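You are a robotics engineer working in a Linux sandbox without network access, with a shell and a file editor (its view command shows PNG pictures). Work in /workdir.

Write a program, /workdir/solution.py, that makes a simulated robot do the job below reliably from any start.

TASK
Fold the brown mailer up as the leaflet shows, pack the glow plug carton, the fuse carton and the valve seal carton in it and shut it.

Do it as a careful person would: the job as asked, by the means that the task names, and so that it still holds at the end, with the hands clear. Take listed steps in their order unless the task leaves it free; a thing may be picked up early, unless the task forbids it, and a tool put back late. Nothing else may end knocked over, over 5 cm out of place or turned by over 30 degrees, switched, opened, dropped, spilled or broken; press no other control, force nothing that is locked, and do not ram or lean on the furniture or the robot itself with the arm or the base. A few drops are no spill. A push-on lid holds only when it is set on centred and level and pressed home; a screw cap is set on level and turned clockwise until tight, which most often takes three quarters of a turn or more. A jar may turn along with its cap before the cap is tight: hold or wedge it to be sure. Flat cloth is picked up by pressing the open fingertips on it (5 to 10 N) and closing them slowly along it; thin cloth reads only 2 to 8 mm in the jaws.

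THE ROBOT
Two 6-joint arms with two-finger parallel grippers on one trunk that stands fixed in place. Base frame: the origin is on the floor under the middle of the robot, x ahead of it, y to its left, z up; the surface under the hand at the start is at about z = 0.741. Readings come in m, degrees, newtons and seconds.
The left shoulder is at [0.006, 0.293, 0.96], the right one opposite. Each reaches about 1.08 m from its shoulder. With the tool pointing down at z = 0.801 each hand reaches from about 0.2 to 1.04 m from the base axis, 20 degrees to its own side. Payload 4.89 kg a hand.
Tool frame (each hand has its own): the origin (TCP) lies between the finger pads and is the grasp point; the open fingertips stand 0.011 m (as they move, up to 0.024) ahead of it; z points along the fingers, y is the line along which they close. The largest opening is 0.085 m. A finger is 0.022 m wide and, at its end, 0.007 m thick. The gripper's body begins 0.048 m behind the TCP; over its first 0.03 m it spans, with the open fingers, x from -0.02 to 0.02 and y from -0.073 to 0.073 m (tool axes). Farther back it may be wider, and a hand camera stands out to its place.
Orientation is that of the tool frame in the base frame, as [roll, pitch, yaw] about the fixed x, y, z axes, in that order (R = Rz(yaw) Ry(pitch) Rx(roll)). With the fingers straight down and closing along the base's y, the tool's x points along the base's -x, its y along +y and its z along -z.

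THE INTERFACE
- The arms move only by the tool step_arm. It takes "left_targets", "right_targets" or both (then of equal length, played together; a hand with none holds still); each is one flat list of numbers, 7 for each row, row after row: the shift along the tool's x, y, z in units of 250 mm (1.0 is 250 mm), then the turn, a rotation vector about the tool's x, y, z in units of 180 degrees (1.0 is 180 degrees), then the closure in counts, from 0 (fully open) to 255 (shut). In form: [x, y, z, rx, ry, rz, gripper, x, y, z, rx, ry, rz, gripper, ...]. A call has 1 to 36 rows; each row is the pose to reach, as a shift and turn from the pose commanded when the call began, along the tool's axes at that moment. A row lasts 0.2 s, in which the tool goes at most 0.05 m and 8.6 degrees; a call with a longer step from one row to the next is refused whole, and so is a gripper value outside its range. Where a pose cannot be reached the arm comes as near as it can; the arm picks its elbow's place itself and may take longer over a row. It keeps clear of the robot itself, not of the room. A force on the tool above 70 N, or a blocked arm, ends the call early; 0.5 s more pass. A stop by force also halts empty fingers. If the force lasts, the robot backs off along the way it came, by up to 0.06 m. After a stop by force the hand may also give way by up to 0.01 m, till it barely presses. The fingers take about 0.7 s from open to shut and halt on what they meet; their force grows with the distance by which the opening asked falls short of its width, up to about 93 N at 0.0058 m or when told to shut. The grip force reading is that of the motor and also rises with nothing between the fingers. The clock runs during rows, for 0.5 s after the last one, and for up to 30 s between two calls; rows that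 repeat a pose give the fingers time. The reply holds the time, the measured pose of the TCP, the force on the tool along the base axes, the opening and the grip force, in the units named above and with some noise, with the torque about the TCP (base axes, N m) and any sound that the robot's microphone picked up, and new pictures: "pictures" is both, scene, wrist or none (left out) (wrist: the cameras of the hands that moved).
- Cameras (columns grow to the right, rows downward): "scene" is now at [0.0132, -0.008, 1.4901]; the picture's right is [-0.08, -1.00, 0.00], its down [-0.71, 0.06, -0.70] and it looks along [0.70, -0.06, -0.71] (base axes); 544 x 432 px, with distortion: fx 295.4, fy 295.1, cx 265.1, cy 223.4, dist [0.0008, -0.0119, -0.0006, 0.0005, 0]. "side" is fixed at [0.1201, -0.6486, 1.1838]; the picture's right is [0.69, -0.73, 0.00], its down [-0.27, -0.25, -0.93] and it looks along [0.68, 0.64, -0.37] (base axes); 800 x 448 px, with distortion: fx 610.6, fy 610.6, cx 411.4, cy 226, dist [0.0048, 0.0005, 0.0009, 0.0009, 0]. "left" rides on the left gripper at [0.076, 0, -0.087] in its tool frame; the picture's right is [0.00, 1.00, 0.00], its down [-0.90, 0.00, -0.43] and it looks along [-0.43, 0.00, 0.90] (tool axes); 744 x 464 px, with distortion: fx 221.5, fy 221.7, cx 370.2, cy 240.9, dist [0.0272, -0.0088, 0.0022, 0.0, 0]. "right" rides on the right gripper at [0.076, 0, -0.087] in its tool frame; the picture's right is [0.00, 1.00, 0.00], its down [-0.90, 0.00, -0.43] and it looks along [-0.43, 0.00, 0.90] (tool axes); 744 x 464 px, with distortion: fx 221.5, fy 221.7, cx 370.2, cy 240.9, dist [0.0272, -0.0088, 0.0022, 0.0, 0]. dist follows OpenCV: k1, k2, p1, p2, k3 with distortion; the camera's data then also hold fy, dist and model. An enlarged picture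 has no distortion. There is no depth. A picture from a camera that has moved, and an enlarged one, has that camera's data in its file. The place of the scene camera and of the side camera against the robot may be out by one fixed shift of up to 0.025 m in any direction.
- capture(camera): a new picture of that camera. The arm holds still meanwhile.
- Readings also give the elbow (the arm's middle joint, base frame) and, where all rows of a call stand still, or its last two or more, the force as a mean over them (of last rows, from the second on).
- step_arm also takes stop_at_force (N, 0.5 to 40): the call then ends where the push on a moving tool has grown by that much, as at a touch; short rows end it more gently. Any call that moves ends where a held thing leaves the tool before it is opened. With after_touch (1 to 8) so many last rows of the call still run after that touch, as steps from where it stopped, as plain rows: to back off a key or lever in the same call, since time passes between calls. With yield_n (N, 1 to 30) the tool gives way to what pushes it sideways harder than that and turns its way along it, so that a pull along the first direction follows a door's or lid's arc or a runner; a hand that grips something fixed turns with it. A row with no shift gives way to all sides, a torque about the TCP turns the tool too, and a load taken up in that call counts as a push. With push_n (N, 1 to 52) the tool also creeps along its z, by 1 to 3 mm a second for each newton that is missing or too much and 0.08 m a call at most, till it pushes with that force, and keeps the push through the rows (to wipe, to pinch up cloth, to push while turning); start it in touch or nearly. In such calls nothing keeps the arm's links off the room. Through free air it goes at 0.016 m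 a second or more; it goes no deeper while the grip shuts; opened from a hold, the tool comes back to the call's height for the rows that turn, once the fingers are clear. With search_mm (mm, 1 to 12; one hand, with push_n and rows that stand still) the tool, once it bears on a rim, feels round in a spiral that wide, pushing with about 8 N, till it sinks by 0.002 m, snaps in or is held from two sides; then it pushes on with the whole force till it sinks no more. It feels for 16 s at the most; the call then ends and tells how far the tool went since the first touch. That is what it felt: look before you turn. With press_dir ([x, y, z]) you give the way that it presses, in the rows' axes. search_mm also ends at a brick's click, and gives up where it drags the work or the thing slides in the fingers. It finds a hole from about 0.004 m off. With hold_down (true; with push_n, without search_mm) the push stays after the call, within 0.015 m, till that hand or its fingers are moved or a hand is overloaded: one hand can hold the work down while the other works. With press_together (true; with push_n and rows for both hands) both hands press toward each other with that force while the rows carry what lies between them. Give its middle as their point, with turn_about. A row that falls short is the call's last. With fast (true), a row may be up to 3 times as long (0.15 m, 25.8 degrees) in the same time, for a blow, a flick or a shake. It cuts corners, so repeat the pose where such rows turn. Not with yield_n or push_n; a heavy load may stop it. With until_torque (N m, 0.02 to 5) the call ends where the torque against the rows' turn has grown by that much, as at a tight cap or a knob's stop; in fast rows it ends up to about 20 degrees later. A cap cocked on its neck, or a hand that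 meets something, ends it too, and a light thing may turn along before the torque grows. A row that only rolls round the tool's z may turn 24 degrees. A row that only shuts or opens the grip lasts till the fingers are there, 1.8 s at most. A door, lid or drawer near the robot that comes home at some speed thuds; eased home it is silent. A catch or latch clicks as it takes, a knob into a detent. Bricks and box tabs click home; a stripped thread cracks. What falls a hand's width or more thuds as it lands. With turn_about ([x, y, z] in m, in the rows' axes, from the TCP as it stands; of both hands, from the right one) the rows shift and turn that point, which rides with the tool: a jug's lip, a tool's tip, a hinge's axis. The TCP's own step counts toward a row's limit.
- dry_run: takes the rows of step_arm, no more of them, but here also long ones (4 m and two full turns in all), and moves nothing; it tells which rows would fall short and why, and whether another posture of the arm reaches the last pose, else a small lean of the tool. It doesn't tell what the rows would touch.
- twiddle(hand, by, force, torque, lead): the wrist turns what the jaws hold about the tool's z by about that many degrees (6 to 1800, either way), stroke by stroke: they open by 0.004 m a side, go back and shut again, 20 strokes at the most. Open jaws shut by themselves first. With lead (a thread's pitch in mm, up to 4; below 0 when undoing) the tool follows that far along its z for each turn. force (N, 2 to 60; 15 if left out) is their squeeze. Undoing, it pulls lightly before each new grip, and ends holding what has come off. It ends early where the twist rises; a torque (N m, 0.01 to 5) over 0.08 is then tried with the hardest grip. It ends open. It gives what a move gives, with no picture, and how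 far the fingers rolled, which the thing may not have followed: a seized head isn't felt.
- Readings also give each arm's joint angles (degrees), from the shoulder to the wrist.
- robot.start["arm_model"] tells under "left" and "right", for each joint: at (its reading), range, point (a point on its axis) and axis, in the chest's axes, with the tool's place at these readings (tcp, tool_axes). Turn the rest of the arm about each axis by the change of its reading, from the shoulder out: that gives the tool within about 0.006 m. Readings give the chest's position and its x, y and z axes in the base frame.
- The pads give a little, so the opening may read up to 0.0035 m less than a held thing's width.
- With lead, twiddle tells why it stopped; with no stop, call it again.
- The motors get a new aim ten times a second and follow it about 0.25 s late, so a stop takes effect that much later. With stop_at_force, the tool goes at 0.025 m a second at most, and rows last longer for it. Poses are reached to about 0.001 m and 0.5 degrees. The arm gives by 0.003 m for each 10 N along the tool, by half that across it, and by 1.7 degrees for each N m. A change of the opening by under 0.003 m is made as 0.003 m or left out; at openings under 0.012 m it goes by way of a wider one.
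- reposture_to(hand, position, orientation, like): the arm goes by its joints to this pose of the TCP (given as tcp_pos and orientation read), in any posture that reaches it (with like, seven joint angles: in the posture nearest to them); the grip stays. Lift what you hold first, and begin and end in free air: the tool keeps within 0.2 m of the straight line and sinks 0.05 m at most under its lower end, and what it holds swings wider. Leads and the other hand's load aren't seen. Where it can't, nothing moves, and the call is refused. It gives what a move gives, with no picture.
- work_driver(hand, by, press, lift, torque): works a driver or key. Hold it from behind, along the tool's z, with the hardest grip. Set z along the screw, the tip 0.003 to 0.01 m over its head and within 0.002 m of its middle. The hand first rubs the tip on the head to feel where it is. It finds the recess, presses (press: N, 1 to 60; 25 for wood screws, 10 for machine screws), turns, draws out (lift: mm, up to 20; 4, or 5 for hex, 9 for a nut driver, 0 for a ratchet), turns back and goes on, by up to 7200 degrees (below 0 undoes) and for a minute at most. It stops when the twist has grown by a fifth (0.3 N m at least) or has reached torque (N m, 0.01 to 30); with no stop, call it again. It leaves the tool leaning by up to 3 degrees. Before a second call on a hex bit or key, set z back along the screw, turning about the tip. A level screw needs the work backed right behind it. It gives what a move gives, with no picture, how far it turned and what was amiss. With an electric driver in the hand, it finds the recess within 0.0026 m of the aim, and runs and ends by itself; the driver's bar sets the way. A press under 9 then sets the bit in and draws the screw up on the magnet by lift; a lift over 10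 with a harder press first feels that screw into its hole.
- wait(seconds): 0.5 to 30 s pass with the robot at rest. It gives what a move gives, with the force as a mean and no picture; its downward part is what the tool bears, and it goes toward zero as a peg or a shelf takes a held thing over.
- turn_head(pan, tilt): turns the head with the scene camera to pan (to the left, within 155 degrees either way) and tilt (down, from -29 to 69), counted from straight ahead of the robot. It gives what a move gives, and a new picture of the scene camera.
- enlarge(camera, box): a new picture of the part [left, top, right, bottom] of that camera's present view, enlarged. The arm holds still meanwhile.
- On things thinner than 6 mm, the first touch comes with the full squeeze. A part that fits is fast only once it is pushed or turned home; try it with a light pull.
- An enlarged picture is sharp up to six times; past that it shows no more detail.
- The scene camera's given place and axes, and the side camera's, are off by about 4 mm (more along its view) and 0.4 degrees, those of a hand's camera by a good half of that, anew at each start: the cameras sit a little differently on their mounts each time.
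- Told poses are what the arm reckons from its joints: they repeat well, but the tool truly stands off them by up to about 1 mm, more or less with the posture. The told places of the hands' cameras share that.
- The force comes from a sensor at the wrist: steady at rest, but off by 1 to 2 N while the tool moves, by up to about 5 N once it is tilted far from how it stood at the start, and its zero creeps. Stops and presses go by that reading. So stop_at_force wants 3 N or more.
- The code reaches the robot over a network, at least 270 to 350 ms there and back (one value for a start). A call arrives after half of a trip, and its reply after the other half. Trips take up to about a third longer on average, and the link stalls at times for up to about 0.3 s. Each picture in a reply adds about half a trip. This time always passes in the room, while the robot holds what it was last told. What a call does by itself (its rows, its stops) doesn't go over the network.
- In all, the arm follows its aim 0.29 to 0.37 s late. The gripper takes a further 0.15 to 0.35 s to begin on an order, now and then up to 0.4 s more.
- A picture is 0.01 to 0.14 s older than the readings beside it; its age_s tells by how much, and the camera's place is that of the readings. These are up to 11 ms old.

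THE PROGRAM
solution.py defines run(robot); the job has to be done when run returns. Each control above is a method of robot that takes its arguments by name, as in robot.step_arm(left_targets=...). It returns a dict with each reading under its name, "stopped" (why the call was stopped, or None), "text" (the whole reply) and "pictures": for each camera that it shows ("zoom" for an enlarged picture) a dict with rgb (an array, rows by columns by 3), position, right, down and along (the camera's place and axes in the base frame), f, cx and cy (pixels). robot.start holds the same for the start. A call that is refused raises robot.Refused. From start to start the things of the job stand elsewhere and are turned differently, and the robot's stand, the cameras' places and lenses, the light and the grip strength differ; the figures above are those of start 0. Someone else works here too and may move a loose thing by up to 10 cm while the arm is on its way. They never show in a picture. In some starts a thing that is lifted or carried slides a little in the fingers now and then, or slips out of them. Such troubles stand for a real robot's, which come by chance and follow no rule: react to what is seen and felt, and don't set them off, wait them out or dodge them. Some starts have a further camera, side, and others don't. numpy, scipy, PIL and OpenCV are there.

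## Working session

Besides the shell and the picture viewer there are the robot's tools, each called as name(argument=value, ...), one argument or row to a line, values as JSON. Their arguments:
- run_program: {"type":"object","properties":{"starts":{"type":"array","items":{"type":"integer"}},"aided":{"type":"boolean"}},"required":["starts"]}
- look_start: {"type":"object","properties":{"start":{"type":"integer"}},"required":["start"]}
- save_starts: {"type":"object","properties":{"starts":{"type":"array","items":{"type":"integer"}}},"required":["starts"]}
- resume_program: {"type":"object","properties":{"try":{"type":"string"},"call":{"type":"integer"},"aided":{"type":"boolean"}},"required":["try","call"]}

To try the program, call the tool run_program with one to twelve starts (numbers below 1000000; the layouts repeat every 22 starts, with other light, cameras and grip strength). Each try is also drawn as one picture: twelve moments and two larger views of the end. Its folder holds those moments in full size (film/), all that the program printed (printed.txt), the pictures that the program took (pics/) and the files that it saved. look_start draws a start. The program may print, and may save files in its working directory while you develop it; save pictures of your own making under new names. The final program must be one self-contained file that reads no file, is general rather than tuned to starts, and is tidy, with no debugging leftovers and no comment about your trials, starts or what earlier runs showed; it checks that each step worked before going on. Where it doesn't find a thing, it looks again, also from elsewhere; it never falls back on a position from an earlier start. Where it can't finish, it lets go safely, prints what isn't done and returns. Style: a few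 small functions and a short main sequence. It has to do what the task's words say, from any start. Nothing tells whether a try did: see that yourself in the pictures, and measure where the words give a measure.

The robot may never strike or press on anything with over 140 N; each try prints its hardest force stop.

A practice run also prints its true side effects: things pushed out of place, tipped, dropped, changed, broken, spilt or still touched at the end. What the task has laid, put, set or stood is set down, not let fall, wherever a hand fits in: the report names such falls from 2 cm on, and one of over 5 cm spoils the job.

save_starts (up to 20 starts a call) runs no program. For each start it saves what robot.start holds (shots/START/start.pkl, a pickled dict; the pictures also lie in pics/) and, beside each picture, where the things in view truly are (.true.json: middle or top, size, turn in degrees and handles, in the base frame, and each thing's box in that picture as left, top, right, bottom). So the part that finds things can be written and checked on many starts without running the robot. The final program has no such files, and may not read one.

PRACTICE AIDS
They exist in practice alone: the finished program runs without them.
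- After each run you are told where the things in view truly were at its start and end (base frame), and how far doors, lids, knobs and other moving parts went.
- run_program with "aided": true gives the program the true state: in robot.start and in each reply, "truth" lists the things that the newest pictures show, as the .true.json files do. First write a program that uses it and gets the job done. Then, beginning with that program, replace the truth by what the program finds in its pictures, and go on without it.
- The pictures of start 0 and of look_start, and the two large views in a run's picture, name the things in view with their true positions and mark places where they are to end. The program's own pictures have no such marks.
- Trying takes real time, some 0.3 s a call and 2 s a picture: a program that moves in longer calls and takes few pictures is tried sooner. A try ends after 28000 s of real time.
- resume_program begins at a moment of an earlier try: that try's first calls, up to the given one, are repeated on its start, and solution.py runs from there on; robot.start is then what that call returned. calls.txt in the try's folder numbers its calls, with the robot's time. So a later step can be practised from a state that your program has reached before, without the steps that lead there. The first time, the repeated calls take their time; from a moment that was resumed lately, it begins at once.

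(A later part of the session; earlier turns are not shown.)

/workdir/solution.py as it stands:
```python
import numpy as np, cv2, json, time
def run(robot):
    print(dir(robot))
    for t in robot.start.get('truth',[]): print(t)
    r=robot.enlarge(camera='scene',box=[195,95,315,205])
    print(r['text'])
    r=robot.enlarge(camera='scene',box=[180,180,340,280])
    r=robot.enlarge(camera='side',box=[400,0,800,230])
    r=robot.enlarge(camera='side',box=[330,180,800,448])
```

run_program(
  starts=[4],
  aided=true,
)

```text
start 4: the program ran to its end; ended at 2 s after 4 calls; force stops 0; side effects: none; picture: runs/003_start4/film.png
truly, at the start (base frame, m): brown mailer middle [0.765, 0.031, 0.751], turned -93.0 degrees; glow plug carton middle [0.708, 0.433, 0.758], turned 84.0 degrees; brown mailer inside top [0.769, 0.031, 0.753], turned -93.0 degrees; fuse carton middle [0.626, -0.299, 0.757], turned -164.0 degrees; valve seal carton middle [0.644, -0.181, 0.759], turned 166.0 degrees; brown mailer left front ear middle [0.682, 0.156, 0.751], turned to -0.0 degrees (shut 90.0, open 0.0); brown mailer left inner wall middle [0.777, 0.239, 0.751], turned to 0.0 degrees (shut 90.0, open 0.0); brown mailer right inner wall middle [0.753, -0.176, 0.751], turned to 0.0 degrees (shut 90.0, open 0.0); brown mailer left wall top middle [0.775, 0.202, 0.751], turned to 0.0 degrees (shut 90.0, open 0.0); brown mailer right wall top middle [0.755, -0.139, 0.751], turned to 0.0 degrees (shut 90.0, open 0.0); brown mailer right front ear middle [0.669, -0.084, 0.751], turned to -0.0 degrees (shut 90.0, open 0.0); brown mailer left outer wall middle [0.772, 0.164, 0.751], turned to -0.0 degrees (shut 90.0, open 0.0); brown mailer right outer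 wall middle [0.758, -0.101, 0.751], turned to -0.0 degrees (shut 90.0, open 0.0); brown mailer front wall middle [0.674, 0.036, 0.751], turned to 0.0 degrees (shut 90.0, open 0.0); brown mailer right back ear middle [0.848, -0.094, 0.751], turned to 0.0 degrees (shut 90.0, open 0.0); brown mailer left back ear middle [0.861, 0.146, 0.751], turned to 0.0 degrees (shut 90.0, open 0.0)
truly, at the end (base frame, m): brown mailer middle [0.765, 0.031, 0.751], turned -93.0 degrees; glow plug carton middle [0.708, 0.433, 0.758], turned 84.0 degrees; brown mailer inside top [0.769, 0.031, 0.753], turned -93.0 degrees; fuse carton middle [0.626, -0.299, 0.757], turned -164.0 degrees; valve seal carton middle [0.644, -0.181, 0.759], turned 166.0 degrees; brown mailer left front ear middle [0.682, 0.156, 0.751], turned to -0.0 degrees (shut 90.0, open 0.0); brown mailer left inner wall middle [0.777, 0.239, 0.751], turned to 0.0 degrees (shut 90.0, open 0.0); brown mailer right inner wall middle [0.753, -0.176, 0.751], turned to 0.0 degrees (shut 90.0, open 0.0); brown mailer left wall top middle [0.775, 0.202, 0.751], turned to 0.0 degrees (shut 90.0, open 0.0); brown mailer right wall top middle [0.755, -0.139, 0.751], turned to 0.0 degrees (shut 90.0, open 0.0); brown mailer right front ear middle [0.669, -0.084, 0.751], turned to -0.0 degrees (shut 90.0, open 0.0); brown mailer left outer wall middle [0.772, 0.164, 0.751], turned to -0.0 degrees (shut 90.0, open 0.0); brown mailer right outer wall middle [0.758, -0.101, 0.751], turned to -0.0 degrees (shut 90.0, open 0.0); brown mailer front wall middle [0.674, 0.036, 0.751], turned to 0.0 degrees (shut 90.0, open 0.0); brown mailer right back ear middle [0.848, -0.094, 0.751], turned to 0.0 degrees (shut 90.0, open 0.0);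 brown mailer left back ear middle [0.861, 0.146, 0.751], turned to 0.0 degrees (shut 90.0, open 0.0)
truly, parts that move: brown mailer left front ear turns from 90 (shut) to 0 (open) degrees: -0 at the start, -0 to -0 on the way, -0 at the end; brown mailer left inner wall turns from 90 (shut) to 0 (open) degrees: 0 at the start, 0 to 0 on the way, 0 at the end; brown mailer right inner wall turns from 90 (shut) to 0 (open) degrees: 0 at the start, 0 to 0 on the way, 0 at the end; brown mailer left wall top turns from 90 (shut) to 0 (open) degrees: 0 at the start, 0 to 0 on the way, 0 at the end; brown mailer right wall top turns from 90 (shut) to 0 (open) degrees: 0 at the start, 0 to 0 on the way, 0 at the end; brown mailer right front ear turns from 90 (shut) to 0 (open) degrees: -0 at the start, -0 to -0 on the way, -0 at the end; brown mailer left outer wall turns from 90 (shut) to 0 (open) degrees: -0 at the start, -0 to -0 on the way, -0 at the end; brown mailer right outer wall turns from 90 (shut) to 0 (open) degrees: -0 at the start, -0 to -0 on the way, -0 at the end
65]}
{'name': 'valve seal carton', 'centre': [0.644, -0.181, 0.759], 'size': [0.062, 0.05, 0.018], 'yaw': 166.0, 'tilt': 0, 'foot_top_z': [0.75, 0.767]}
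{'name': 'brown mailer left front ear', 'centre': [0.682, 0.156, 0.751], 'handles': [[0.687, 0.175, 0.751]], 'moves': 'turns', 'axis': [1.0, -0.06, 0.0], 'pivot': [0.679, 0.131, 0.751], 'now': -0.0, 'shut_open': [90.0, 0.0]}
{'name': 'brown mailer left inner wall', 'centre': [0.777, 0.239, 0.751], 'handles': [[0.778, 0.265, 0.751]], 'moves': 'turns', 'axis': [1.0, -0.06, 0.0], 'pivot': [0.775, 0.205, 0.751], 'now': 0.0, 'shut_open': [90.0, 0.0]}
{'name': 'brown mailer right inner wall', 'centre': [0.753, -0.176, 0.751], 'handles': [[0.752, -0.203, 0.751]], 'moves': 'turns', 'axis': [-1.0, 0.06, 0.0], 'pivot': [0.755, -0.142, 0.751], 'now': 0.0, 'shut_open': [90.0, 0.0]}
{'name': 'brown mailer left wall top', 'centre': [0.775, 0.202, 0.751], 'moves': 'turns', 'axis': [1.0, -0.06, 0.0], 'pivot': [0.774, 0.198, 0.751], 'now': 0.0, 'shut_open': [90.0, 0.0]}
{'name': 'brown mailer right wall top', 'centre': [0.755, -0.139, 0.751], 'moves': 'turns', 'axis': [-1.0, 0.06, 0.0], 'pivot': [0.756, -0.136, 0.751], 'now': 0.0, 'shut_open': [90.0, 0.0]}
{'name': 'brown mailer right front ear', 'centre': [0.669, -0.084, 0.751], 'handles': [[0.672, -0.103, 0.751]], 'moves': 'turns', 'axis': [-1.0, 0.06, 0.0], 'pivot': [0.668, -0.058, 0.751], 'now': -0.0, 'shut_open': [90.0, 0.0]}
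{'name': 'brown mailer left outer wall', 'centre': [0.772, 0.164, 0.751], 'moves': 'turns', 'axis': [1.0, -0.06, 0.0], 'pivot': [0.771, 0.129, 0.751], 'now': -0.0, 'shut_open': [90.0, 0.0]}
{'name': 'brown mailer right outer wall', 'centre': [0.758, -0.101, 0.751], 'moves': 'turns', 'axis': [-1.0, 0.06, 0.0], 'pivot': [0.759, -0.067, 0.751], 'now': -0.0, 'shut_open': [90.0, 0.0]}
{'name': 'brown mailer front wall', 'centre': [0.674, 0.036, 0.751], 'moves': 'turns', 'axis': [0.06, 1.0, 0.0], 'pivot': [0.709, 0.035, 0.751], 'now': 0.0, 'shut_open': [90.0, 0.0]}
{'name': 'brown mailer right back ear', 'centre': [0.848, -0.094, 0.751], 'handles': [[0.843, -0.113, 0.751]], 'moves': 'turns', 'axis': [-1.0, 0.06, 0.0], 'pivot': [0.851, -0.069, 0.751], 'now': 0.0, 'shut_open': [90.0, 0.0]}
{'name': 'brown mailer left back ear', 'centre': [0.861, 0.146, 0.751], 'handles': [[0.858, 0.166, 0.751]], 'moves': 'turns', 'axis': [1.0, -0.06, 0.0], 'pivot': [0.862, 0.121, 0.751], 'now': 0.0, 'shut_open': [90.0, 0.0]}
3.95 times; it has an f, cx and cy of its own
```

```bash
cd /workdir; ls -R runs/003_start4; cat runs/003_start4/calls.txt; head -c 2500 runs/003_start4/printed.txt
```

```text
runs/003_start4:
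calls.txt
film
film.png
pics
printed.txt
solution.py

runs/003_start4/film:
00_0s.png
01_0s.png
02_0s.png
03_0s.png
04_0s.png
05_0s.png
06_2s.png
07_2s.png
08_2s.png
09_2s.png
10_2s.png
11_2s.png

runs/003_start4/pics:
000_left.json
000_left.png
000_right.json
000_right.png
000_scene.json
000_scene.png
000_side.json
000_side.png
001_zoom.json
001_zoom.png
002_zoom.json
002_zoom.png
003_zoom.json
003_zoom.png
004_zoom.json
004_zoom.png
1 0.2 s enlarge
2 0.7 s enlarge
3 1.1 s enlarge
4 1.6 s enlarge
['Refused', '__class__', '__copy__', '__deepcopy__', '__delattr__', '__dict__', '__dir__', '__doc__', '__eq__', '__firstlineno__', '__format__', '__ge__', '__getattr__', '__getattribute__', '__getstate__', '__gt__', '__hash__', '__init__', '__init_subclass__', '__le__', '__lt__', '__module__', '__ne__', '__new__', '__reduce__', '__reduce_ex__', '__repr__', '__setattr__', '__sizeof__', '__static_attributes__', '__str__', '__subclasshook__', '__weakref__', '_answer', '_n', 'start']
{'name': 'brown mailer', 'centre': [0.765, 0.031, 0.751], 'size': [0.196, 0.113, 0.003], 'yaw': -93.0, 'tilt': 0, 'foot_top_z': [0.75, 0.753]}
{'name': 'glow plug carton', 'centre': [0.708, 0.433, 0.758], 'size': [0.102, 0.029, 0.018], 'yaw': 84.0, 'tilt': 0, 'foot_top_z': [0.75, 0.767]}
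{'name': 'brown mailer inside', 'top': [0.769, 0.031, 0.753], 'size': [0.152, 0.086], 'yaw': -93.0}
{'name': 'fuse carton', 'centre': [0.626, -0.299, 0.757], 'size': [0.076, 0.049, 0.015], 'yaw': -164.0, 'tilt': 0, 'foot_top_z': [0.75, 0.765]}
{'name': 'valve seal carton', 'centre': [0.644, -0.181, 0.759], 'size': [0.062, 0.05, 0.018], 'yaw': 166.0, 'tilt': 0, 'foot_top_z': [0.75, 0.767]}
{'name': 'brown mailer left front ear', 'centre': [0.682, 0.156, 0.751], 'handles': [[0.687, 0.175, 0.751]], 'moves': 'turns', 'axis': [1.0, -0.06, 0.0], 'pivot': [0.679, 0.131, 0.751], 'now': -0.0, 'shut_open': [90.0, 0.0]}
{'name': 'brown mailer left inner wall', 'centre': [0.777, 0.239, 0.751], 'handles': [[0.778, 0.265, 0.751]], 'moves': 'turns', 'axis': [1.0, -0.06, 0.0], 'pivot': [0.775, 0.205, 0.751], 'now': 0.0, 'shut_open': [90.0, 0.0]}
{'name': 'brown mailer right inner wall', 'centre': [0.753, -0.176, 0.751], 'handles': [[0.752, -0.203, 0.751]], 'moves': 'turns', 'axis': [-1.0, 0.06, 0.0], 'pivot': [0.755, -0.142, 0.751], 'now': 0.0, 'shut_open': [90.0, 0.0]}
{'name': 'brown mailer left wall top', 'centre': [0.775, 0.202, 0.751], 'moves': 'turns', 'axis': [1.0, -0.06, 0.0], 'pivot': [0.774, 0.198, 0.751], 'now': 0.0, 'shut_open': [90.0, 0.0]}
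{'name': 'brown mailer right wall top', 'centre': [0.755, -0.139, 0.751], 'moves': 'turns', 'axis': [-1.0, 0.06, 0.0], 'pivot': [0.756, -0.136, 0.751], 'now': 0.0, 'shut_open': [90.0, 0.0]}
{'name': 'brown mailer right front ear', 'centre': [0.669, -0.084, 0.751], 'handles': [[0.672, -0.103, 0.751]], 'moves': 'turns', 'axis': [-1.0, 0.06, 0.0], 'pivot': [0.668, -0.058, 0.751], 'now': -0.0, 'shut_open': [90.0, 0.0]}
{'name': 'brown mailer left outer wall', 'centre'
```

View /workdir/runs/003_start4/film.png

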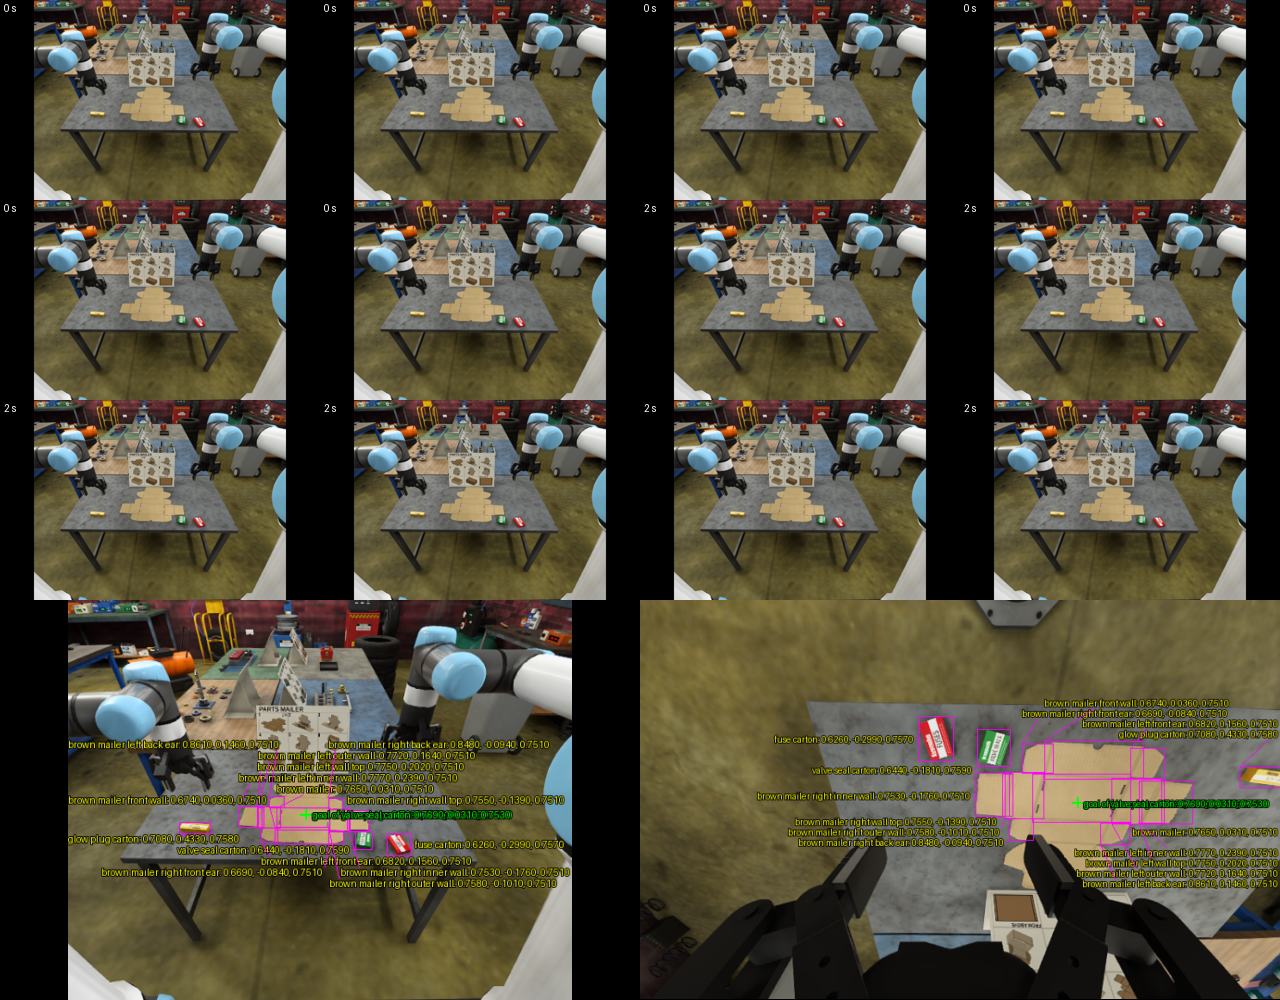

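View /workdir/runs/003_start4/pics/001_zoom.png

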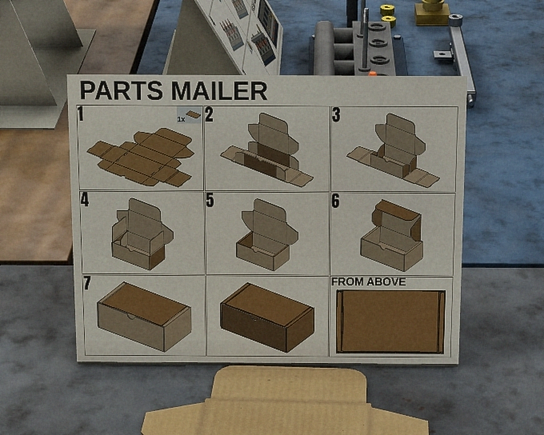

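View /workdir/runs/003_start4/pics/003_zoom.png

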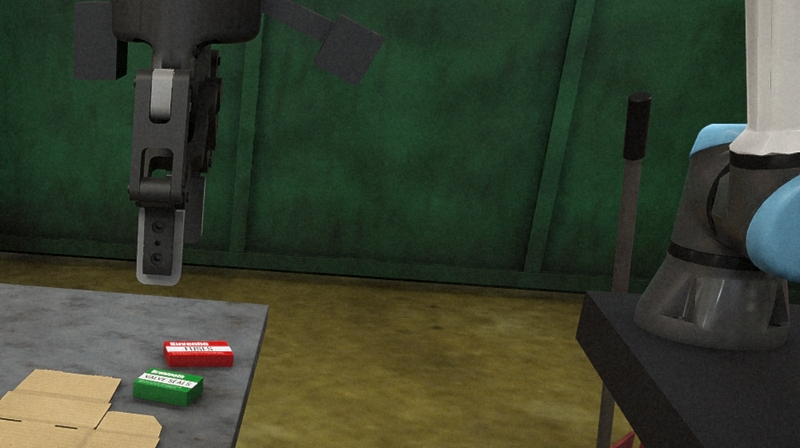

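View /workdir/runs/003_start4/pics/004_zoom.png

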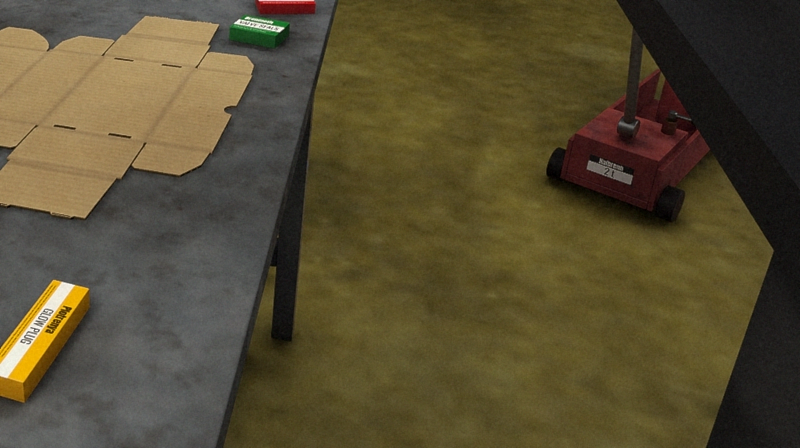

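```bash
cd /workdir; cat > base.py <<'EOF'
import numpy as np, cv2, json, time
from scipy.spatial.transform import Rotation as Rot, Slerp
np.set_printoptions(precision=4, suppress=True, linewidth=160)
def pose_of(r,h):
    return np.array(r[h+'_tcp_pos'],float), Rot.from_euler('xyz',r[h+'_orientation'],degrees=True).as_matrix()
def down(yaw):
    return Rot.from_euler('xyz',[180,0,180+yaw],degrees=True).as_matrix()
class Arms:
    def __init__(s,robot):
        s.robot=robot; s.last=robot.start
        s.cmd={h:pose_of(robot.start,h) for h in('left','right')}
        s.grip={h:0 for h in s.cmd}
    def rows(s,h,path):
        p0,R0=s.cmd[h]; out=[]
        for p,R,g in path:
            out+=list(R0.T@(p-p0)/0.25)+list(Rot.from_matrix(R0.T@R).as_rotvec()/np.pi)+[g]
        return [float(x) for x in out]
    def line(s,h,p,R=None,g=None,step=0.04,turn=8):
        p0,R0=s.cmd[h]; R=R0 if R is None else R; g=s.grip[h] if g is None else g
        p=np.array(p,float); rv=Rot.from_matrix(R0.T@R).as_rotvec()
        n=int(max(1,np.ceil(np.linalg.norm(p-p0)/step),np.ceil(np.degrees(np.linalg.norm(rv))/turn)))
        return [(p0+(p-p0)*k/n,R0@Rot.from_rotvec(rv*k/n).as_matrix(),g) for k in range(1,n+1)]
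    def play(s,paths,pictures='none',**kw):
        n=max(len(v) for v in paths.values())
        paths={h:v+[v[-1]]*(n-len(v)) for h,v in paths.items()}
        for i in range(0,n,36):
            a={h+'_targets':s.rows(h,v[i:i+36]) for h,v in paths.items()}
            r=s.robot.step_arm(pictures=pictures if i+36>=n else 'none',**a,**kw)
            s.last=r
            for h,v in paths.items():
                e=v[i:i+36][-1]; s.cmd[h]=(e[0],e[1]); s.grip[h]=e[2]
            if r['stopped']:
                print('stopped',r['stopped'])
                for h in paths: s.cmd[h]=pose_of(r,h)
                break
        return r
    def go(s,h,p,R=None,g=None,step=0.04,**kw):
        return s.play({h:s.line(h,p,R,g,step)},**kw)
EOF
cat > main.py <<'EOF'
def run(robot):
    A=Arms(robot)
    for b in ([212,112,262,152],[240,112,290,152],[212,135,262,175],[240,135,290,175],[212,155,262,195],[245,155,295,195]):
        robot.enlarge(camera='scene',box=b)
    r=A.go('right',[0.85,0.03,1.0],Rot.from_euler('y',25.5,degrees=True).as_matrix()@down(0),pictures='wrist')
    print(r['text'])
    robot.enlarge(camera='right',box=[120,60,620,372])
    r=A.go('right',[0.70,0.03,1.0],down(0),pictures='wrist')
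    r=A.go('right',[0.80,0.03,1.0],down(0),pictures='wrist')
    r=A.go('right',[0.80,0.03,1.0],down(0),g=255,pictures='wrist')
    r=A.go('right',[0.95,0.03,0.95],down(0),g=255,pictures='wrist')
    print(r['text'])
    print({k:v for k,v in r.items() if k not in('text','pictures')})
EOF
cat base.py main.py > solution.py
```

```text
(no output)
```

run_program(
  starts=[4],
)

```text
start 4: the program ran to its end; ended at 14 s after 12 calls; force stops 0; side effects: none; picture: runs/004_start4/film.png
truly, at the start (base frame, m): brown mailer middle [0.765, 0.031, 0.751], turned -93.0 degrees; glow plug carton middle [0.708, 0.433, 0.758], turned 84.0 degrees; brown mailer inside top [0.769, 0.031, 0.753], turned -93.0 degrees; fuse carton middle [0.626, -0.299, 0.757], turned -164.0 degrees; valve seal carton middle [0.644, -0.181, 0.759], turned 166.0 degrees; brown mailer left front ear middle [0.682, 0.156, 0.751], turned to -0.0 degrees (shut 90.0, open 0.0); brown mailer left inner wall middle [0.777, 0.239, 0.751], turned to 0.0 degrees (shut 90.0, open 0.0); brown mailer right inner wall middle [0.753, -0.176, 0.751], turned to 0.0 degrees (shut 90.0, open 0.0); brown mailer left wall top middle [0.775, 0.202, 0.751], turned to 0.0 degrees (shut 90.0, open 0.0); brown mailer right wall top middle [0.755, -0.139, 0.751], turned to 0.0 degrees (shut 90.0, open 0.0); brown mailer right front ear middle [0.669, -0.084, 0.751], turned to -0.0 degrees (shut 90.0, open 0.0); brown mailer left outer wall middle [0.772, 0.164, 0.751], turned to -0.0 degrees (shut 90.0, open 0.0); brown mailer right outer wall middle [0.758, -0.101, 0.751], turned to -0.0 degrees (shut 90.0, open 0.0); brown mailer front wall middle [0.674, 0.036, 0.751], turned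 to 0.0 degrees (shut 90.0, open 0.0); brown mailer right back ear middle [0.848, -0.094, 0.751], turned to 0.0 degrees (shut 90.0, open 0.0); brown mailer left back ear middle [0.861, 0.146, 0.751], turned to 0.0 degrees (shut 90.0, open 0.0)
truly, at the end (base frame, m): brown mailer middle [0.765, 0.031, 0.751], turned -93.0 degrees; glow plug carton middle [0.708, 0.433, 0.758], turned 84.0 degrees; brown mailer inside top [0.769, 0.031, 0.753], turned -93.0 degrees; fuse carton middle [0.626, -0.299, 0.757], turned -164.0 degrees; valve seal carton middle [0.644, -0.181, 0.759], turned 166.0 degrees; brown mailer right back ear middle [0.848, -0.094, 0.751], turned to 0.0 degrees (shut 90.0, open 0.0); brown mailer right lid wing middle [0.939, -0.091, 0.751], turned to 0.0 degrees (shut 90.0, open 0.0); brown mailer back wall middle [0.856, 0.026, 0.751], turned to -0.0 degrees (shut 90.0, open 0.0); brown mailer lid middle [0.945, 0.021, 0.751], turned to -0.0 degrees (shut 90.0, open 0.0); brown mailer right outer wall middle [0.758, -0.101, 0.751], turned to -0.0 degrees (shut 90.0, open 0.0); brown mailer right wall top middle [0.755, -0.139, 0.751], turned to 0.0 degrees (shut 90.0, open 0.0); brown mailer right inner wall middle [0.753, -0.176, 0.751], turned to 0.0 degrees (shut 90.0, open 0.0); brown mailer tuck flap middle [1.031, 0.016, 0.751], turned to -0.0 degrees (shut 90.0, open 0.0); brown mailer right front ear middle [0.669, -0.084, 0.751], turned to -0.0 degrees (shut 90.0, open 0.0); brown mailer left lid wing middle [0.951, 0.134, 0.751], turned to 0.0 degrees (shut 90.0, open 0.0); brown mailer left back ear middle [0.861, 0.146, 0.751], turned to 0.0 degrees (shut 90.0, open 0.0)
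truly, parts that move: brown mailer left front ear turns from 90 (shut) to 0 (open) degrees: -0 at the start, -0 to -0 on the way, -0 at the end; brown mailer left inner wall turns from 90 (shut) to 0 (open) degrees: 0 at the start, 0 to 0 on the way, 0 at the end; brown mailer right inner wall turns from 90 (shut) to 0 (open) degrees: 0 at the start, 0 to 0 on the way, 0 at the end; brown mailer left wall top turns from 90 (shut) to 0 (open) degrees: 0 at the start, 0 to 0 on the way, 0 at the end; brown mailer right wall top turns from 90 (shut) to 0 (open) degrees: 0 at the start, 0 to 0 on the way, 0 at the end; brown mailer right front ear turns from 90 (shut) to 0 (open) degrees: -0 at the start, -0 to -0 on the way, -0 at the end; brown mailer left outer wall turns from 90 (shut) to 0 (open) degrees: -0 at the start, -0 to -0 on the way, -0 at the end; brown mailer right outer wall turns from 90 (shut) to 0 (open) degrees: -0 at the start, -0 to -0 on the way, -0 at the end
idth: 0.0851
left_grasp_force: 0.2
left_joint angles: [-4.6, 4.9, 0.0, 99.7, 104.5, 90.0, -4.6]
left_elbow: [0.0962, 0.4159, 1.383]
right_tcp_pos: [0.7759, -0.0771, 1.033]
right_orientation: [179.8, -15.7, -179.9]
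right_ft_force: [-0.5, -0.1, 1.1]
right_ft_torque: [-0.03, -0.12, -0.01]
right_gripper_width: 0.0851
right_grasp_force: 0.0
right_joint angles: [14.6, 63.3, 0.0, 5.5, 53.7, 85.9, 14.0]
right_elbow: [0.426, -0.317, 1.151]
right hand out of reach, approached as far as the arm can: row 6 (row 6: joint 3 at its end (1 is at the shoulder); short by 0.016 m and 1.0 degrees)
right joints allow a turn about the tool's z of: [160.0, -180.0]
chest position: [0.0, 0.0001, 0.96]
chest axes: [[1.0, 0.0001, 0.0], [-0.0001, 1.0, 0.0001], [0.0, -0.0001, 1.0]]
head pan, tilt: [-0.3, 42.1]
clock: 13.4
left_tcp_pos: [0.5845, 0.3274, 1.0433]
left_orientation: [180.0, 0.0, 180.0]
left_ft_force: [-0.7, -0.3, -0.1]
left_ft_torque: [0.02, -0.1, -0.03]
left_gripper_width: 0.0851
left_grasp_force: 0.2
left_joint angles: [-4.5, 4.9, 0.0, 99.7, 104.5, 90.0, -4.6]
left_elbow: [0.0962, 0.4159, 1.383]
right_tcp_pos: [0.8824, -0.0771, 1.002]
right_orientation: [179.9, 9.6, 180.0]
right_ft_force: [0.2, -0.4, 0.2]
right_ft_torque: [0.06, 0.03, 0.0]
right_gripper_width: 0.0
right_grasp_force: 52.1
right_joint angles: [14.6, 56.4, 0.0, 29.3, 95.0, 92.3, 14.4]
right_elbow: [0.4011, -0.3241, 1.195]
right joints allow a turn about the tool's z of: [160.0, -190.0]
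chest position: [-0.0001, 0.0002, 0.96]
chest axes: [[1.0, 0.0, 0.0002], [0.0, 1.0, -0.0001], [-0.0002, 0.0001, 1.0]]
head pan, tilt: [-0.3, 42.1]
{'stopped': None, 'clock': 13.4, 'left_tcp_pos': [0.5845, 0.3274, 1.0433], 'left_orientation': [180.0, 0.0, 180.0], 'left_ft_force': [-0.7, -0.3, -0.1], 'left_ft_torque': [0.02, -0.1, -0.03], 'left_gripper_width': 0.0851, 'left_grasp_force': 0.2, 'left_joint angles': [-4.5, 4.9, 0.0, 99.7, 104.5, 90.0, -4.6], 'left_elbow': [0.0962, 0.4159, 1.383], 'right_tcp_pos': [0.8824, -0.0771, 1.002], 'right_orientation': [179.9, 9.6, 180.0], 'right_ft_force': [0.2, -0.4, 0.2], 'right_ft_torque': [0.06, 0.03, 0.0], 'right_gripper_width': 0.0, 'right_grasp_force': 52.1, 'right_joint angles': [14.6, 56.4, 0.0, 29.3, 95.0, 92.3, 14.4], 'right_elbow': [0.4011, -0.3241, 1.195], "right joints allow a turn about the tool's z of": [160.0, -190.0], 'chest position': [-0.0001, 0.0002, 0.96], 'chest axes': [[1.0, 0.0, 0.0002], [0.0, 1.0, -0.0001], [-0.0002, 0.0001, 1.0]], 'head pan, tilt': [-0.3, 42.1]}
```

```bash
cd /workdir; ls runs/004_start4/pics; python3 -c "
import cv2,numpy as np
ims=[cv2.imread(f'runs/004_start4/pics/00{i}_zoom.png') for i in range(1,7)]
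print([i.shape for i in ims])
cv2.imwrite('tmp/a.png',np.vstack([np.hstack(ims[i:i+2]) for i in (0,2,4)]))"
```

```text
000_left.json
000_left.png
000_right.json
000_right.png
000_scene.json
000_scene.png
000_side.json
000_side.png
001_zoom.json
001_zoom.png
002_zoom.json
002_zoom.png
003_zoom.json
003_zoom.png
004_zoom.json
004_zoom.png
005_zoom.json
005_zoom.png
006_zoom.json
006_zoom.png
007_right.json
007_right.png
008_zoom.json
008_zoom.png
010_right.json
010_right.png
011_right.json
011_right.png
012_right.json
012_right.png
014_right.json
014_right.png
[(435, 544, 3), (435, 544, 3), (435, 544, 3), (435, 544, 3), (435, 544, 3), (435, 544, 3)]
```

View /workdir/tmp/a.png

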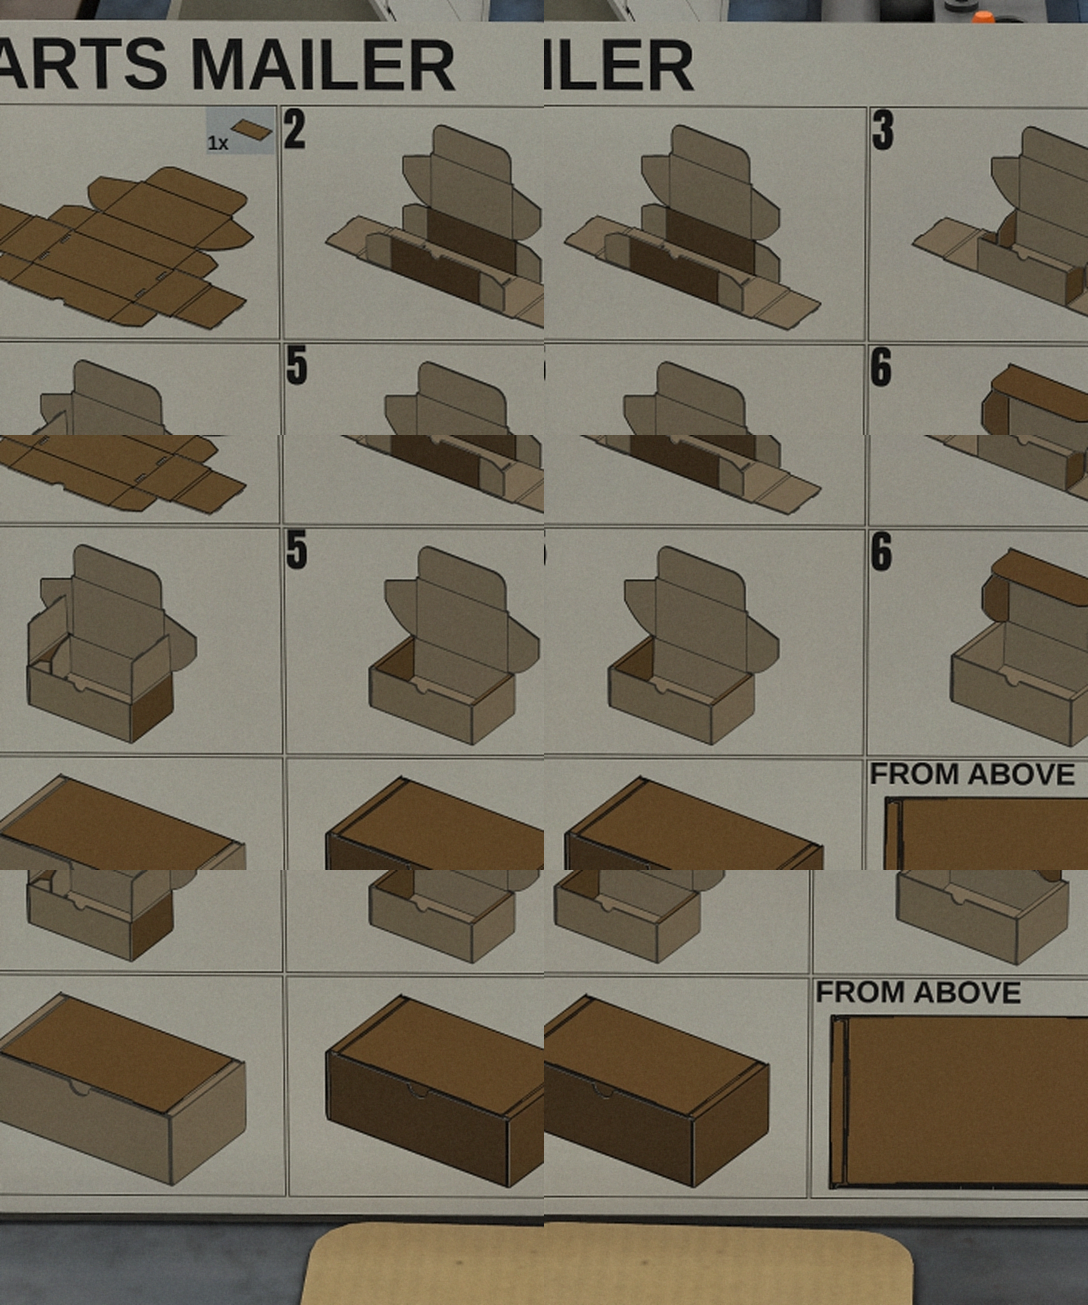

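View /workdir/runs/004_start4/pics/008_zoom.png

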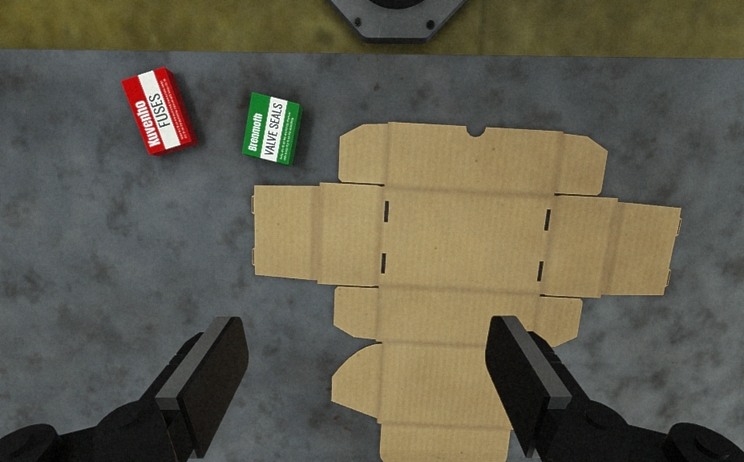

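View /workdir/runs/004_start4/pics/014_right.png

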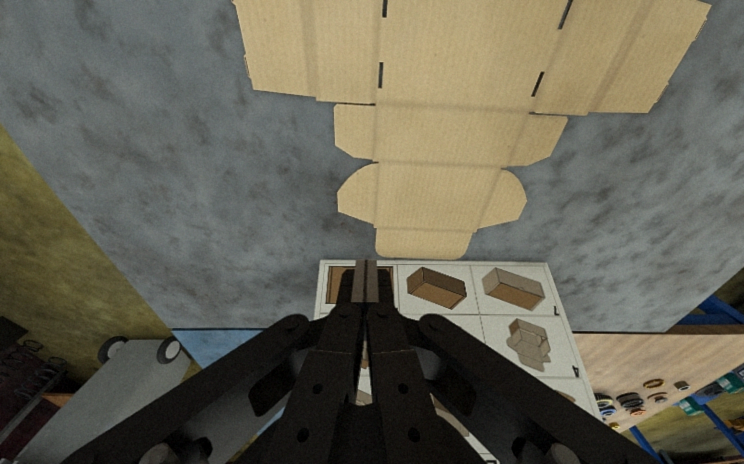

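```bash
cd /workdir; cat runs/004_start4/pics/008_zoom.json; cat > tools.py <<'EOF'
import numpy as np, cv2, json, pickle, glob
def load(path):
    c=json.load(open(path.replace('.png','.json')))
    c={k:(np.array(v,float) if isinstance(v,list) else v) for k,v in c.items()}
    c['rgb']=cv2.imread(path)[:,:,::-1].copy()
    return c
def project(c,P):
    d=np.asarray(P,float)-c['position']
    z=d@c['along']; z=np.where(z>1e-3,z,np.nan)
    x=d@c['right']/z; y=d@c['down']/z
    k=c.get('dist')
    if k is not None:
        r2=x*x+y*y; s=1+k[0]*r2+k[1]*r2**2+k[4]*r2**3
        x,y=x*s+2*k[2]*x*y+k[3]*(r2+2*x*x), y*s+k[2]*(r2+2*y*y)+2*k[3]*x*y
    return np.stack([c['f']*x+c['cx'],c.get('fy',c['f'])*y+c['cy']],-1)
def rect(c,org,eu,ev,ur,vr,res):
    u=np.arange(ur[0],ur[1],res); v=np.arange(vr[1],vr[0],-res)
    U,V=np.meshgrid(u,v)
    P=np.array(org)+U[...,None]*np.array(eu)+V[...,None]*np.array(ev)
    q=np.nan_to_num(project(c,P),nan=-9).astype(np.float32)
    return cv2.remap(c['rgb'],q[...,0],q[...,1],cv2.INTER_CUBIC)
def grid(im,ur,vr,res,step=0.02):
    im=im.copy()
    for u in np.arange(np.ceil(ur[0]/step)*step,ur[1],step):
        x=int(round((u-ur[0])/res)); 
        for v in np.arange(np.ceil(vr[0]/step)*step,vr[1],step):
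            cv2.drawMarker(im,(x,int(round((vr[1]-v)/res))),(0,0,255),cv2.MARKER_CROSS,5)
        cv2.putText(im,str(int(round(u*1000))),(x-12,12),0,0.4,(255,255,0),1)
    for v in np.arange(np.ceil(vr[0]/step)*step,vr[1],step):
        cv2.putText(im,str(int(round(v*1000))),(0,int(round((vr[1]-v)/res))+4),0,0.4,(255,255,0),1)
    return im
def save(p,im): cv2.imwrite(p,im[:,:,::-1])
EOF
python3 -c "
from tools import *
a=np.radians(-93.3)
eu=[np.cos(a),np.sin(a),0]; ev=[-np.sin(a),np.cos(a),0]
ur=(-0.26,0.26); vr=(-0.14,0.32); res=0.0004
im=rect(load('runs/004_start4/pics/008_zoom.png'),[0.765,0.031,0.753],eu,ev,ur,vr,res)
im2=rect(load('runs/004_start4/pics/014_right.png'),[0.765,0.031,0.753],eu,ev,ur,vr,res)
k=int((0.32-0.07)/res)
im[:k]=im2[:k]
save('tmp/a.png',grid(im,ur,vr,res))
"
```

```text
{"position": [0.7281, -0.0774, 1.1382], "right": [0.0005, 1.0, 0.0043], "down": [0.9854, -0.0011, 0.1702], "along": [0.1702, 0.0042, -0.9854], "f": 331.6, "cx": 372.1, "cy": 268.0, "age_s": 0.046}
```

View /workdir/tmp/a.png

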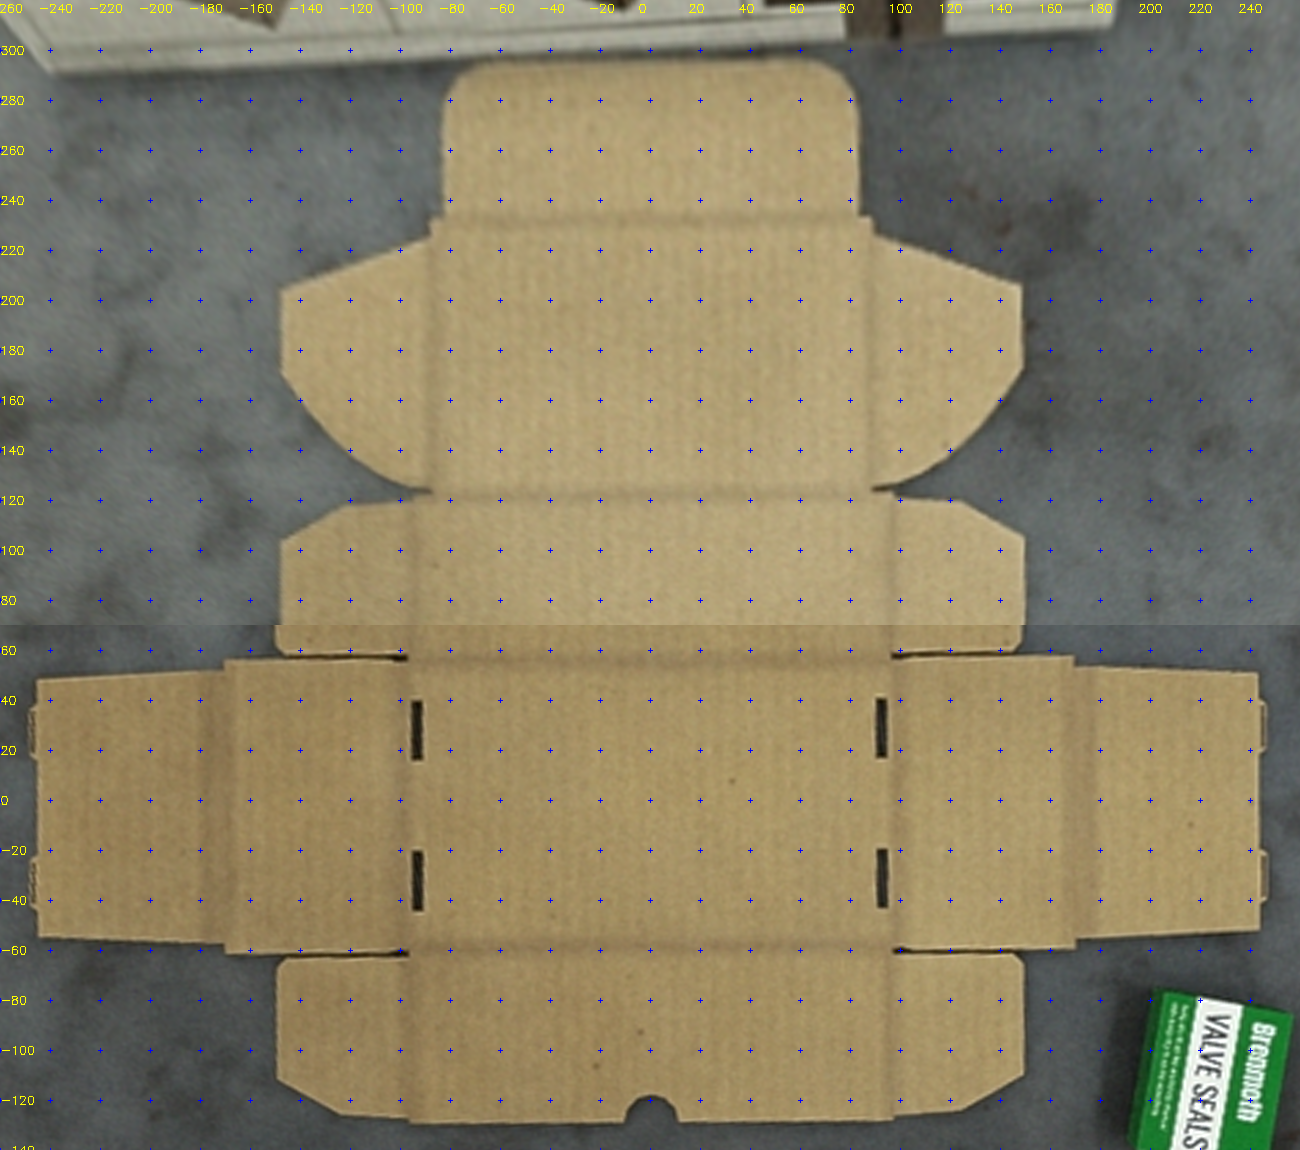

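```bash
cd /workdir; cat > geo.py <<'EOF'
from tools import *
np.set_printoptions(precision=1, suppress=True, linewidth=160)
acc={}
for s in range(22):
    th={}
    for f in glob.glob(f'shots/{s}/pics/*.true.json'):
        for t in json.load(open(f))['things']: th[t['name']]=t
    m=th['brown mailer']; a=np.radians(m['yaw']); c=np.array(m['centre'])
    # refine yaw
    best=None
    ang=[]
    for n,t in th.items():
        if 'pivot' in t and ('wall top' in n or 'inner wall' in n):
            d=np.array(t['centre'])-c; b=np.arctan2(d[1],d[0])+(np.pi if 'left' in n else 0)
            ang.append((b-a+np.pi)%(2*np.pi)-np.pi)
    if ang: a+=np.mean(ang)
    R=np.array([[np.cos(a),-np.sin(a),0],[np.sin(a),np.cos(a),0],[0,0,1]])
    c[2]=m['foot_top_z'][0]
    acc.setdefault('top',[]).append([m['foot_top_z'][1]-c[2],m['centre'][2]-c[2]])
    for n,t in th.items():
        if 'pivot' in t:
            acc.setdefault(n,[]).append(np.r_[R.T@(np.array(t['pivot'])-c),R.T@(np.array(t['centre'])-c)])
for n in sorted(acc): print(n,len(acc[n]),np.mean(acc[n],0)*1000,np.std(acc[n],0)*1000)
ims=[]
for s in range(22):
    d=pickle.load(open(f'shots/{s}/start.pkl','rb'))
    z=[t for t in json.load(open(f'shots/{s}/pics/000_scene.true.json'))['things'] if t['name']=='brown mailer'][0]['foot_top_z'][0]
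    ur=(-0.8,0.8); vr=(0.4,1.3); res=0.004
    im=rect(d['pictures']['scene'],[0,0,z],[0,-1,0],[1,0,0],ur,vr,res)
    for x in (0.5,0.6,1.0,1.1): cv2.line(im,(0,int((1.3-x)/res)),(400,int((1.3-x)/res)),(0,255,255),1)
    cv2.line(im,(200,0),(200,225),(0,255,255),1)
    cv2.putText(im,str(s),(5,20),0,0.7,(255,255,0),2)
    ims.append(im)
    print(s,d['pictures']['side']['position'],d['pictures']['scene']['f'],d['pictures']['left']['f'],d['pictures']['left']['rgb'].shape,d['head pan, tilt'])
ims+=[ims[0]*0]*2
save('tmp/a.png',np.vstack([np.hstack(ims[i:i+4]) for i in range(0,24,4)]))
EOF
python3 geo.py
```

```text
brown mailer back wall 9 [ 0.1 56.4  1.3  0.1 91.1  1.3] [0.5 0.4 0.5 0.3 0.4 0.5]
brown mailer front wall 21 [  0.  -56.5   1.5  -0.  -90.8   1.5] [0.5 0.4 0.5 0.4 0.4 0.5]
brown mailer left back ear 16 [ -94.9   91.7    1.5 -120.2   89.7    1.5] [0.4 0.4 0.5 0.3 0.5 0.5]
brown mailer left front ear 21 [ -94.9  -91.8    1.5 -120.   -89.5    1.5] [0.4 0.4 0.5 0.3 0.4 0.5]
brown mailer left inner wall 19 [-174.    -0.     1.5 -208.    -0.     1.5] [0.3 0.4 0.5 0.4 0.4 0.5]
brown mailer left lid wing 6 [ -87.3  178.7    1.8 -112.7  180.4    1.8] [0.5 0.5 0.4 0.2 0.4 0.4]
brown mailer left outer wall 20 [ -98.3    0.2    1.5 -133.1    0.1    1.5] [0.5 0.4 0.5 0.3 0.4 0.5]
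brown mailer left wall top 20 [-167.3   -0.     1.5 -170.8   -0.1    1.5] [0.3 0.5 0.5 0.5 0.4 0.5]
brown mailer lid 3 [ -0.3 125.2   1.7  -0.1 180.5   1.7] [0.3 0.5 0.5 0.2 0.8 0.5]
brown mailer right back ear 13 [ 94.7  91.8   1.5 120.1  89.5   1.5] [0.3 0.3 0.5 0.6 0.4 0.5]
brown mailer right front ear 21 [ 94.8 -91.8   1.5 120.1 -89.8   1.5] [0.4 0.5 0.5 0.5 0.4 0.5]
brown mailer right inner wall 20 [174.   -0.1   1.5 208.   -0.    1.5] [0.5 0.5 0.5 0.4 0.4 0.5]
brown mailer right lid wing 4 [ 87.  178.9   1.5 112.6 180.3   1.5] [0.3 0.5 0.5 0.2 0.3 0.5]
brown mailer right outer wall 20 [ 98.4  -0.1   1.5 132.9   0.    1.5] [0.4 0.4 0.5 0.5 0.5 0.5]
brown mailer right wall top 21 [167.3  -0.1   1.5 170.9  -0.1   1.5] [0.4 0.5 0.5 0.4 0.4 0.5]
brown mailer tuck flap 2 [ -0.1 235.2   2.   -0.4 266.2   2. ] [0.1 0.5 0.  0.4 0.3 0. ]
top 22 [3.  1.5] [0.  0.5]
0 [ 0.1 -0.6  1.2] 295.4 221.5 (464, 744, 3) [-4.6, 45.3]
1 [ 0.5 -0.8  1.1] 276.5 221.5 (464, 744, 3) [2.5, 36.9]
2 [0.2 1.1 1.2] 291.6 221.5 (464, 744, 3) [3.6, 46.1]
3 [ 0.2 -0.7  1.1] 279.2 221.5 (464, 744, 3) [1.5, 45.5]
4 [0.5 0.9 1.2] 292.7 221.5 (464, 744, 3) [-0.3, 42.1]
5 [0.5 1.1 1.2] 262.9 221.5 (464, 744, 3) [4.3, 41.2]
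6 [0.6 0.8 1.1] 295.5 221.5 (464, 744, 3) [-0.6, 43.0]
7 [ 0.2 -0.6  1.1] 236.9 221.5 (464, 744, 3) [14.7, 33.0]
8 [0.7 0.8 1.3] 276.8 221.5 (464, 744, 3) [0.6, 42.8]
9 [ 0.6 -0.8  1.1] 242.9 221.5 (464, 744, 3) [-4.9, 37.5]
10 [0.7 0.9 1.1] 287.6 221.5 (464, 744, 3) [-1.0, 35.6]
11 [0.7 0.8 1.1] 265.4 221.5 (464, 744, 3) [-0.8, 34.1]
12 [0.4 0.7 1.1] 235.9 221.5 (464, 744, 3) [-2.8, 47.2]
13 [0.  0.9 1.2] 253.6 221.5 (464, 744, 3) [6.6, 44.6]
14 [ 0.4 -0.6  1.1] 254.1 221.5 (464, 744, 3) [1.2, 42.0]
15 [0.3 0.6 1.1] 245.9 221.5 (464, 744, 3) [-9.7, 42.5]
16 [ 0.5 -0.9  1.2] 288.1 221.5 (464, 744, 3) [-6.9, 42.7]
17 [0.1 0.9 1.1] 248.4 221.5 (464, 744, 3) [-11.4, 43.2]
18 [0.2 0.6 1.1] 242.2 221.5 (464, 744, 3) [0.4, 44.1]
19 [0.8 0.7 1.2] 279.1 221.5 (464, 744, 3) [-7.5, 42.1]
20 [ 0.5 -0.8  1.2] 249.0 221.5 (464, 744, 3) [-9.8, 30.2]
21 [0.4 0.7 1.1] 285.1 221.5 (464, 744, 3) [-5.8, 32.3]
```

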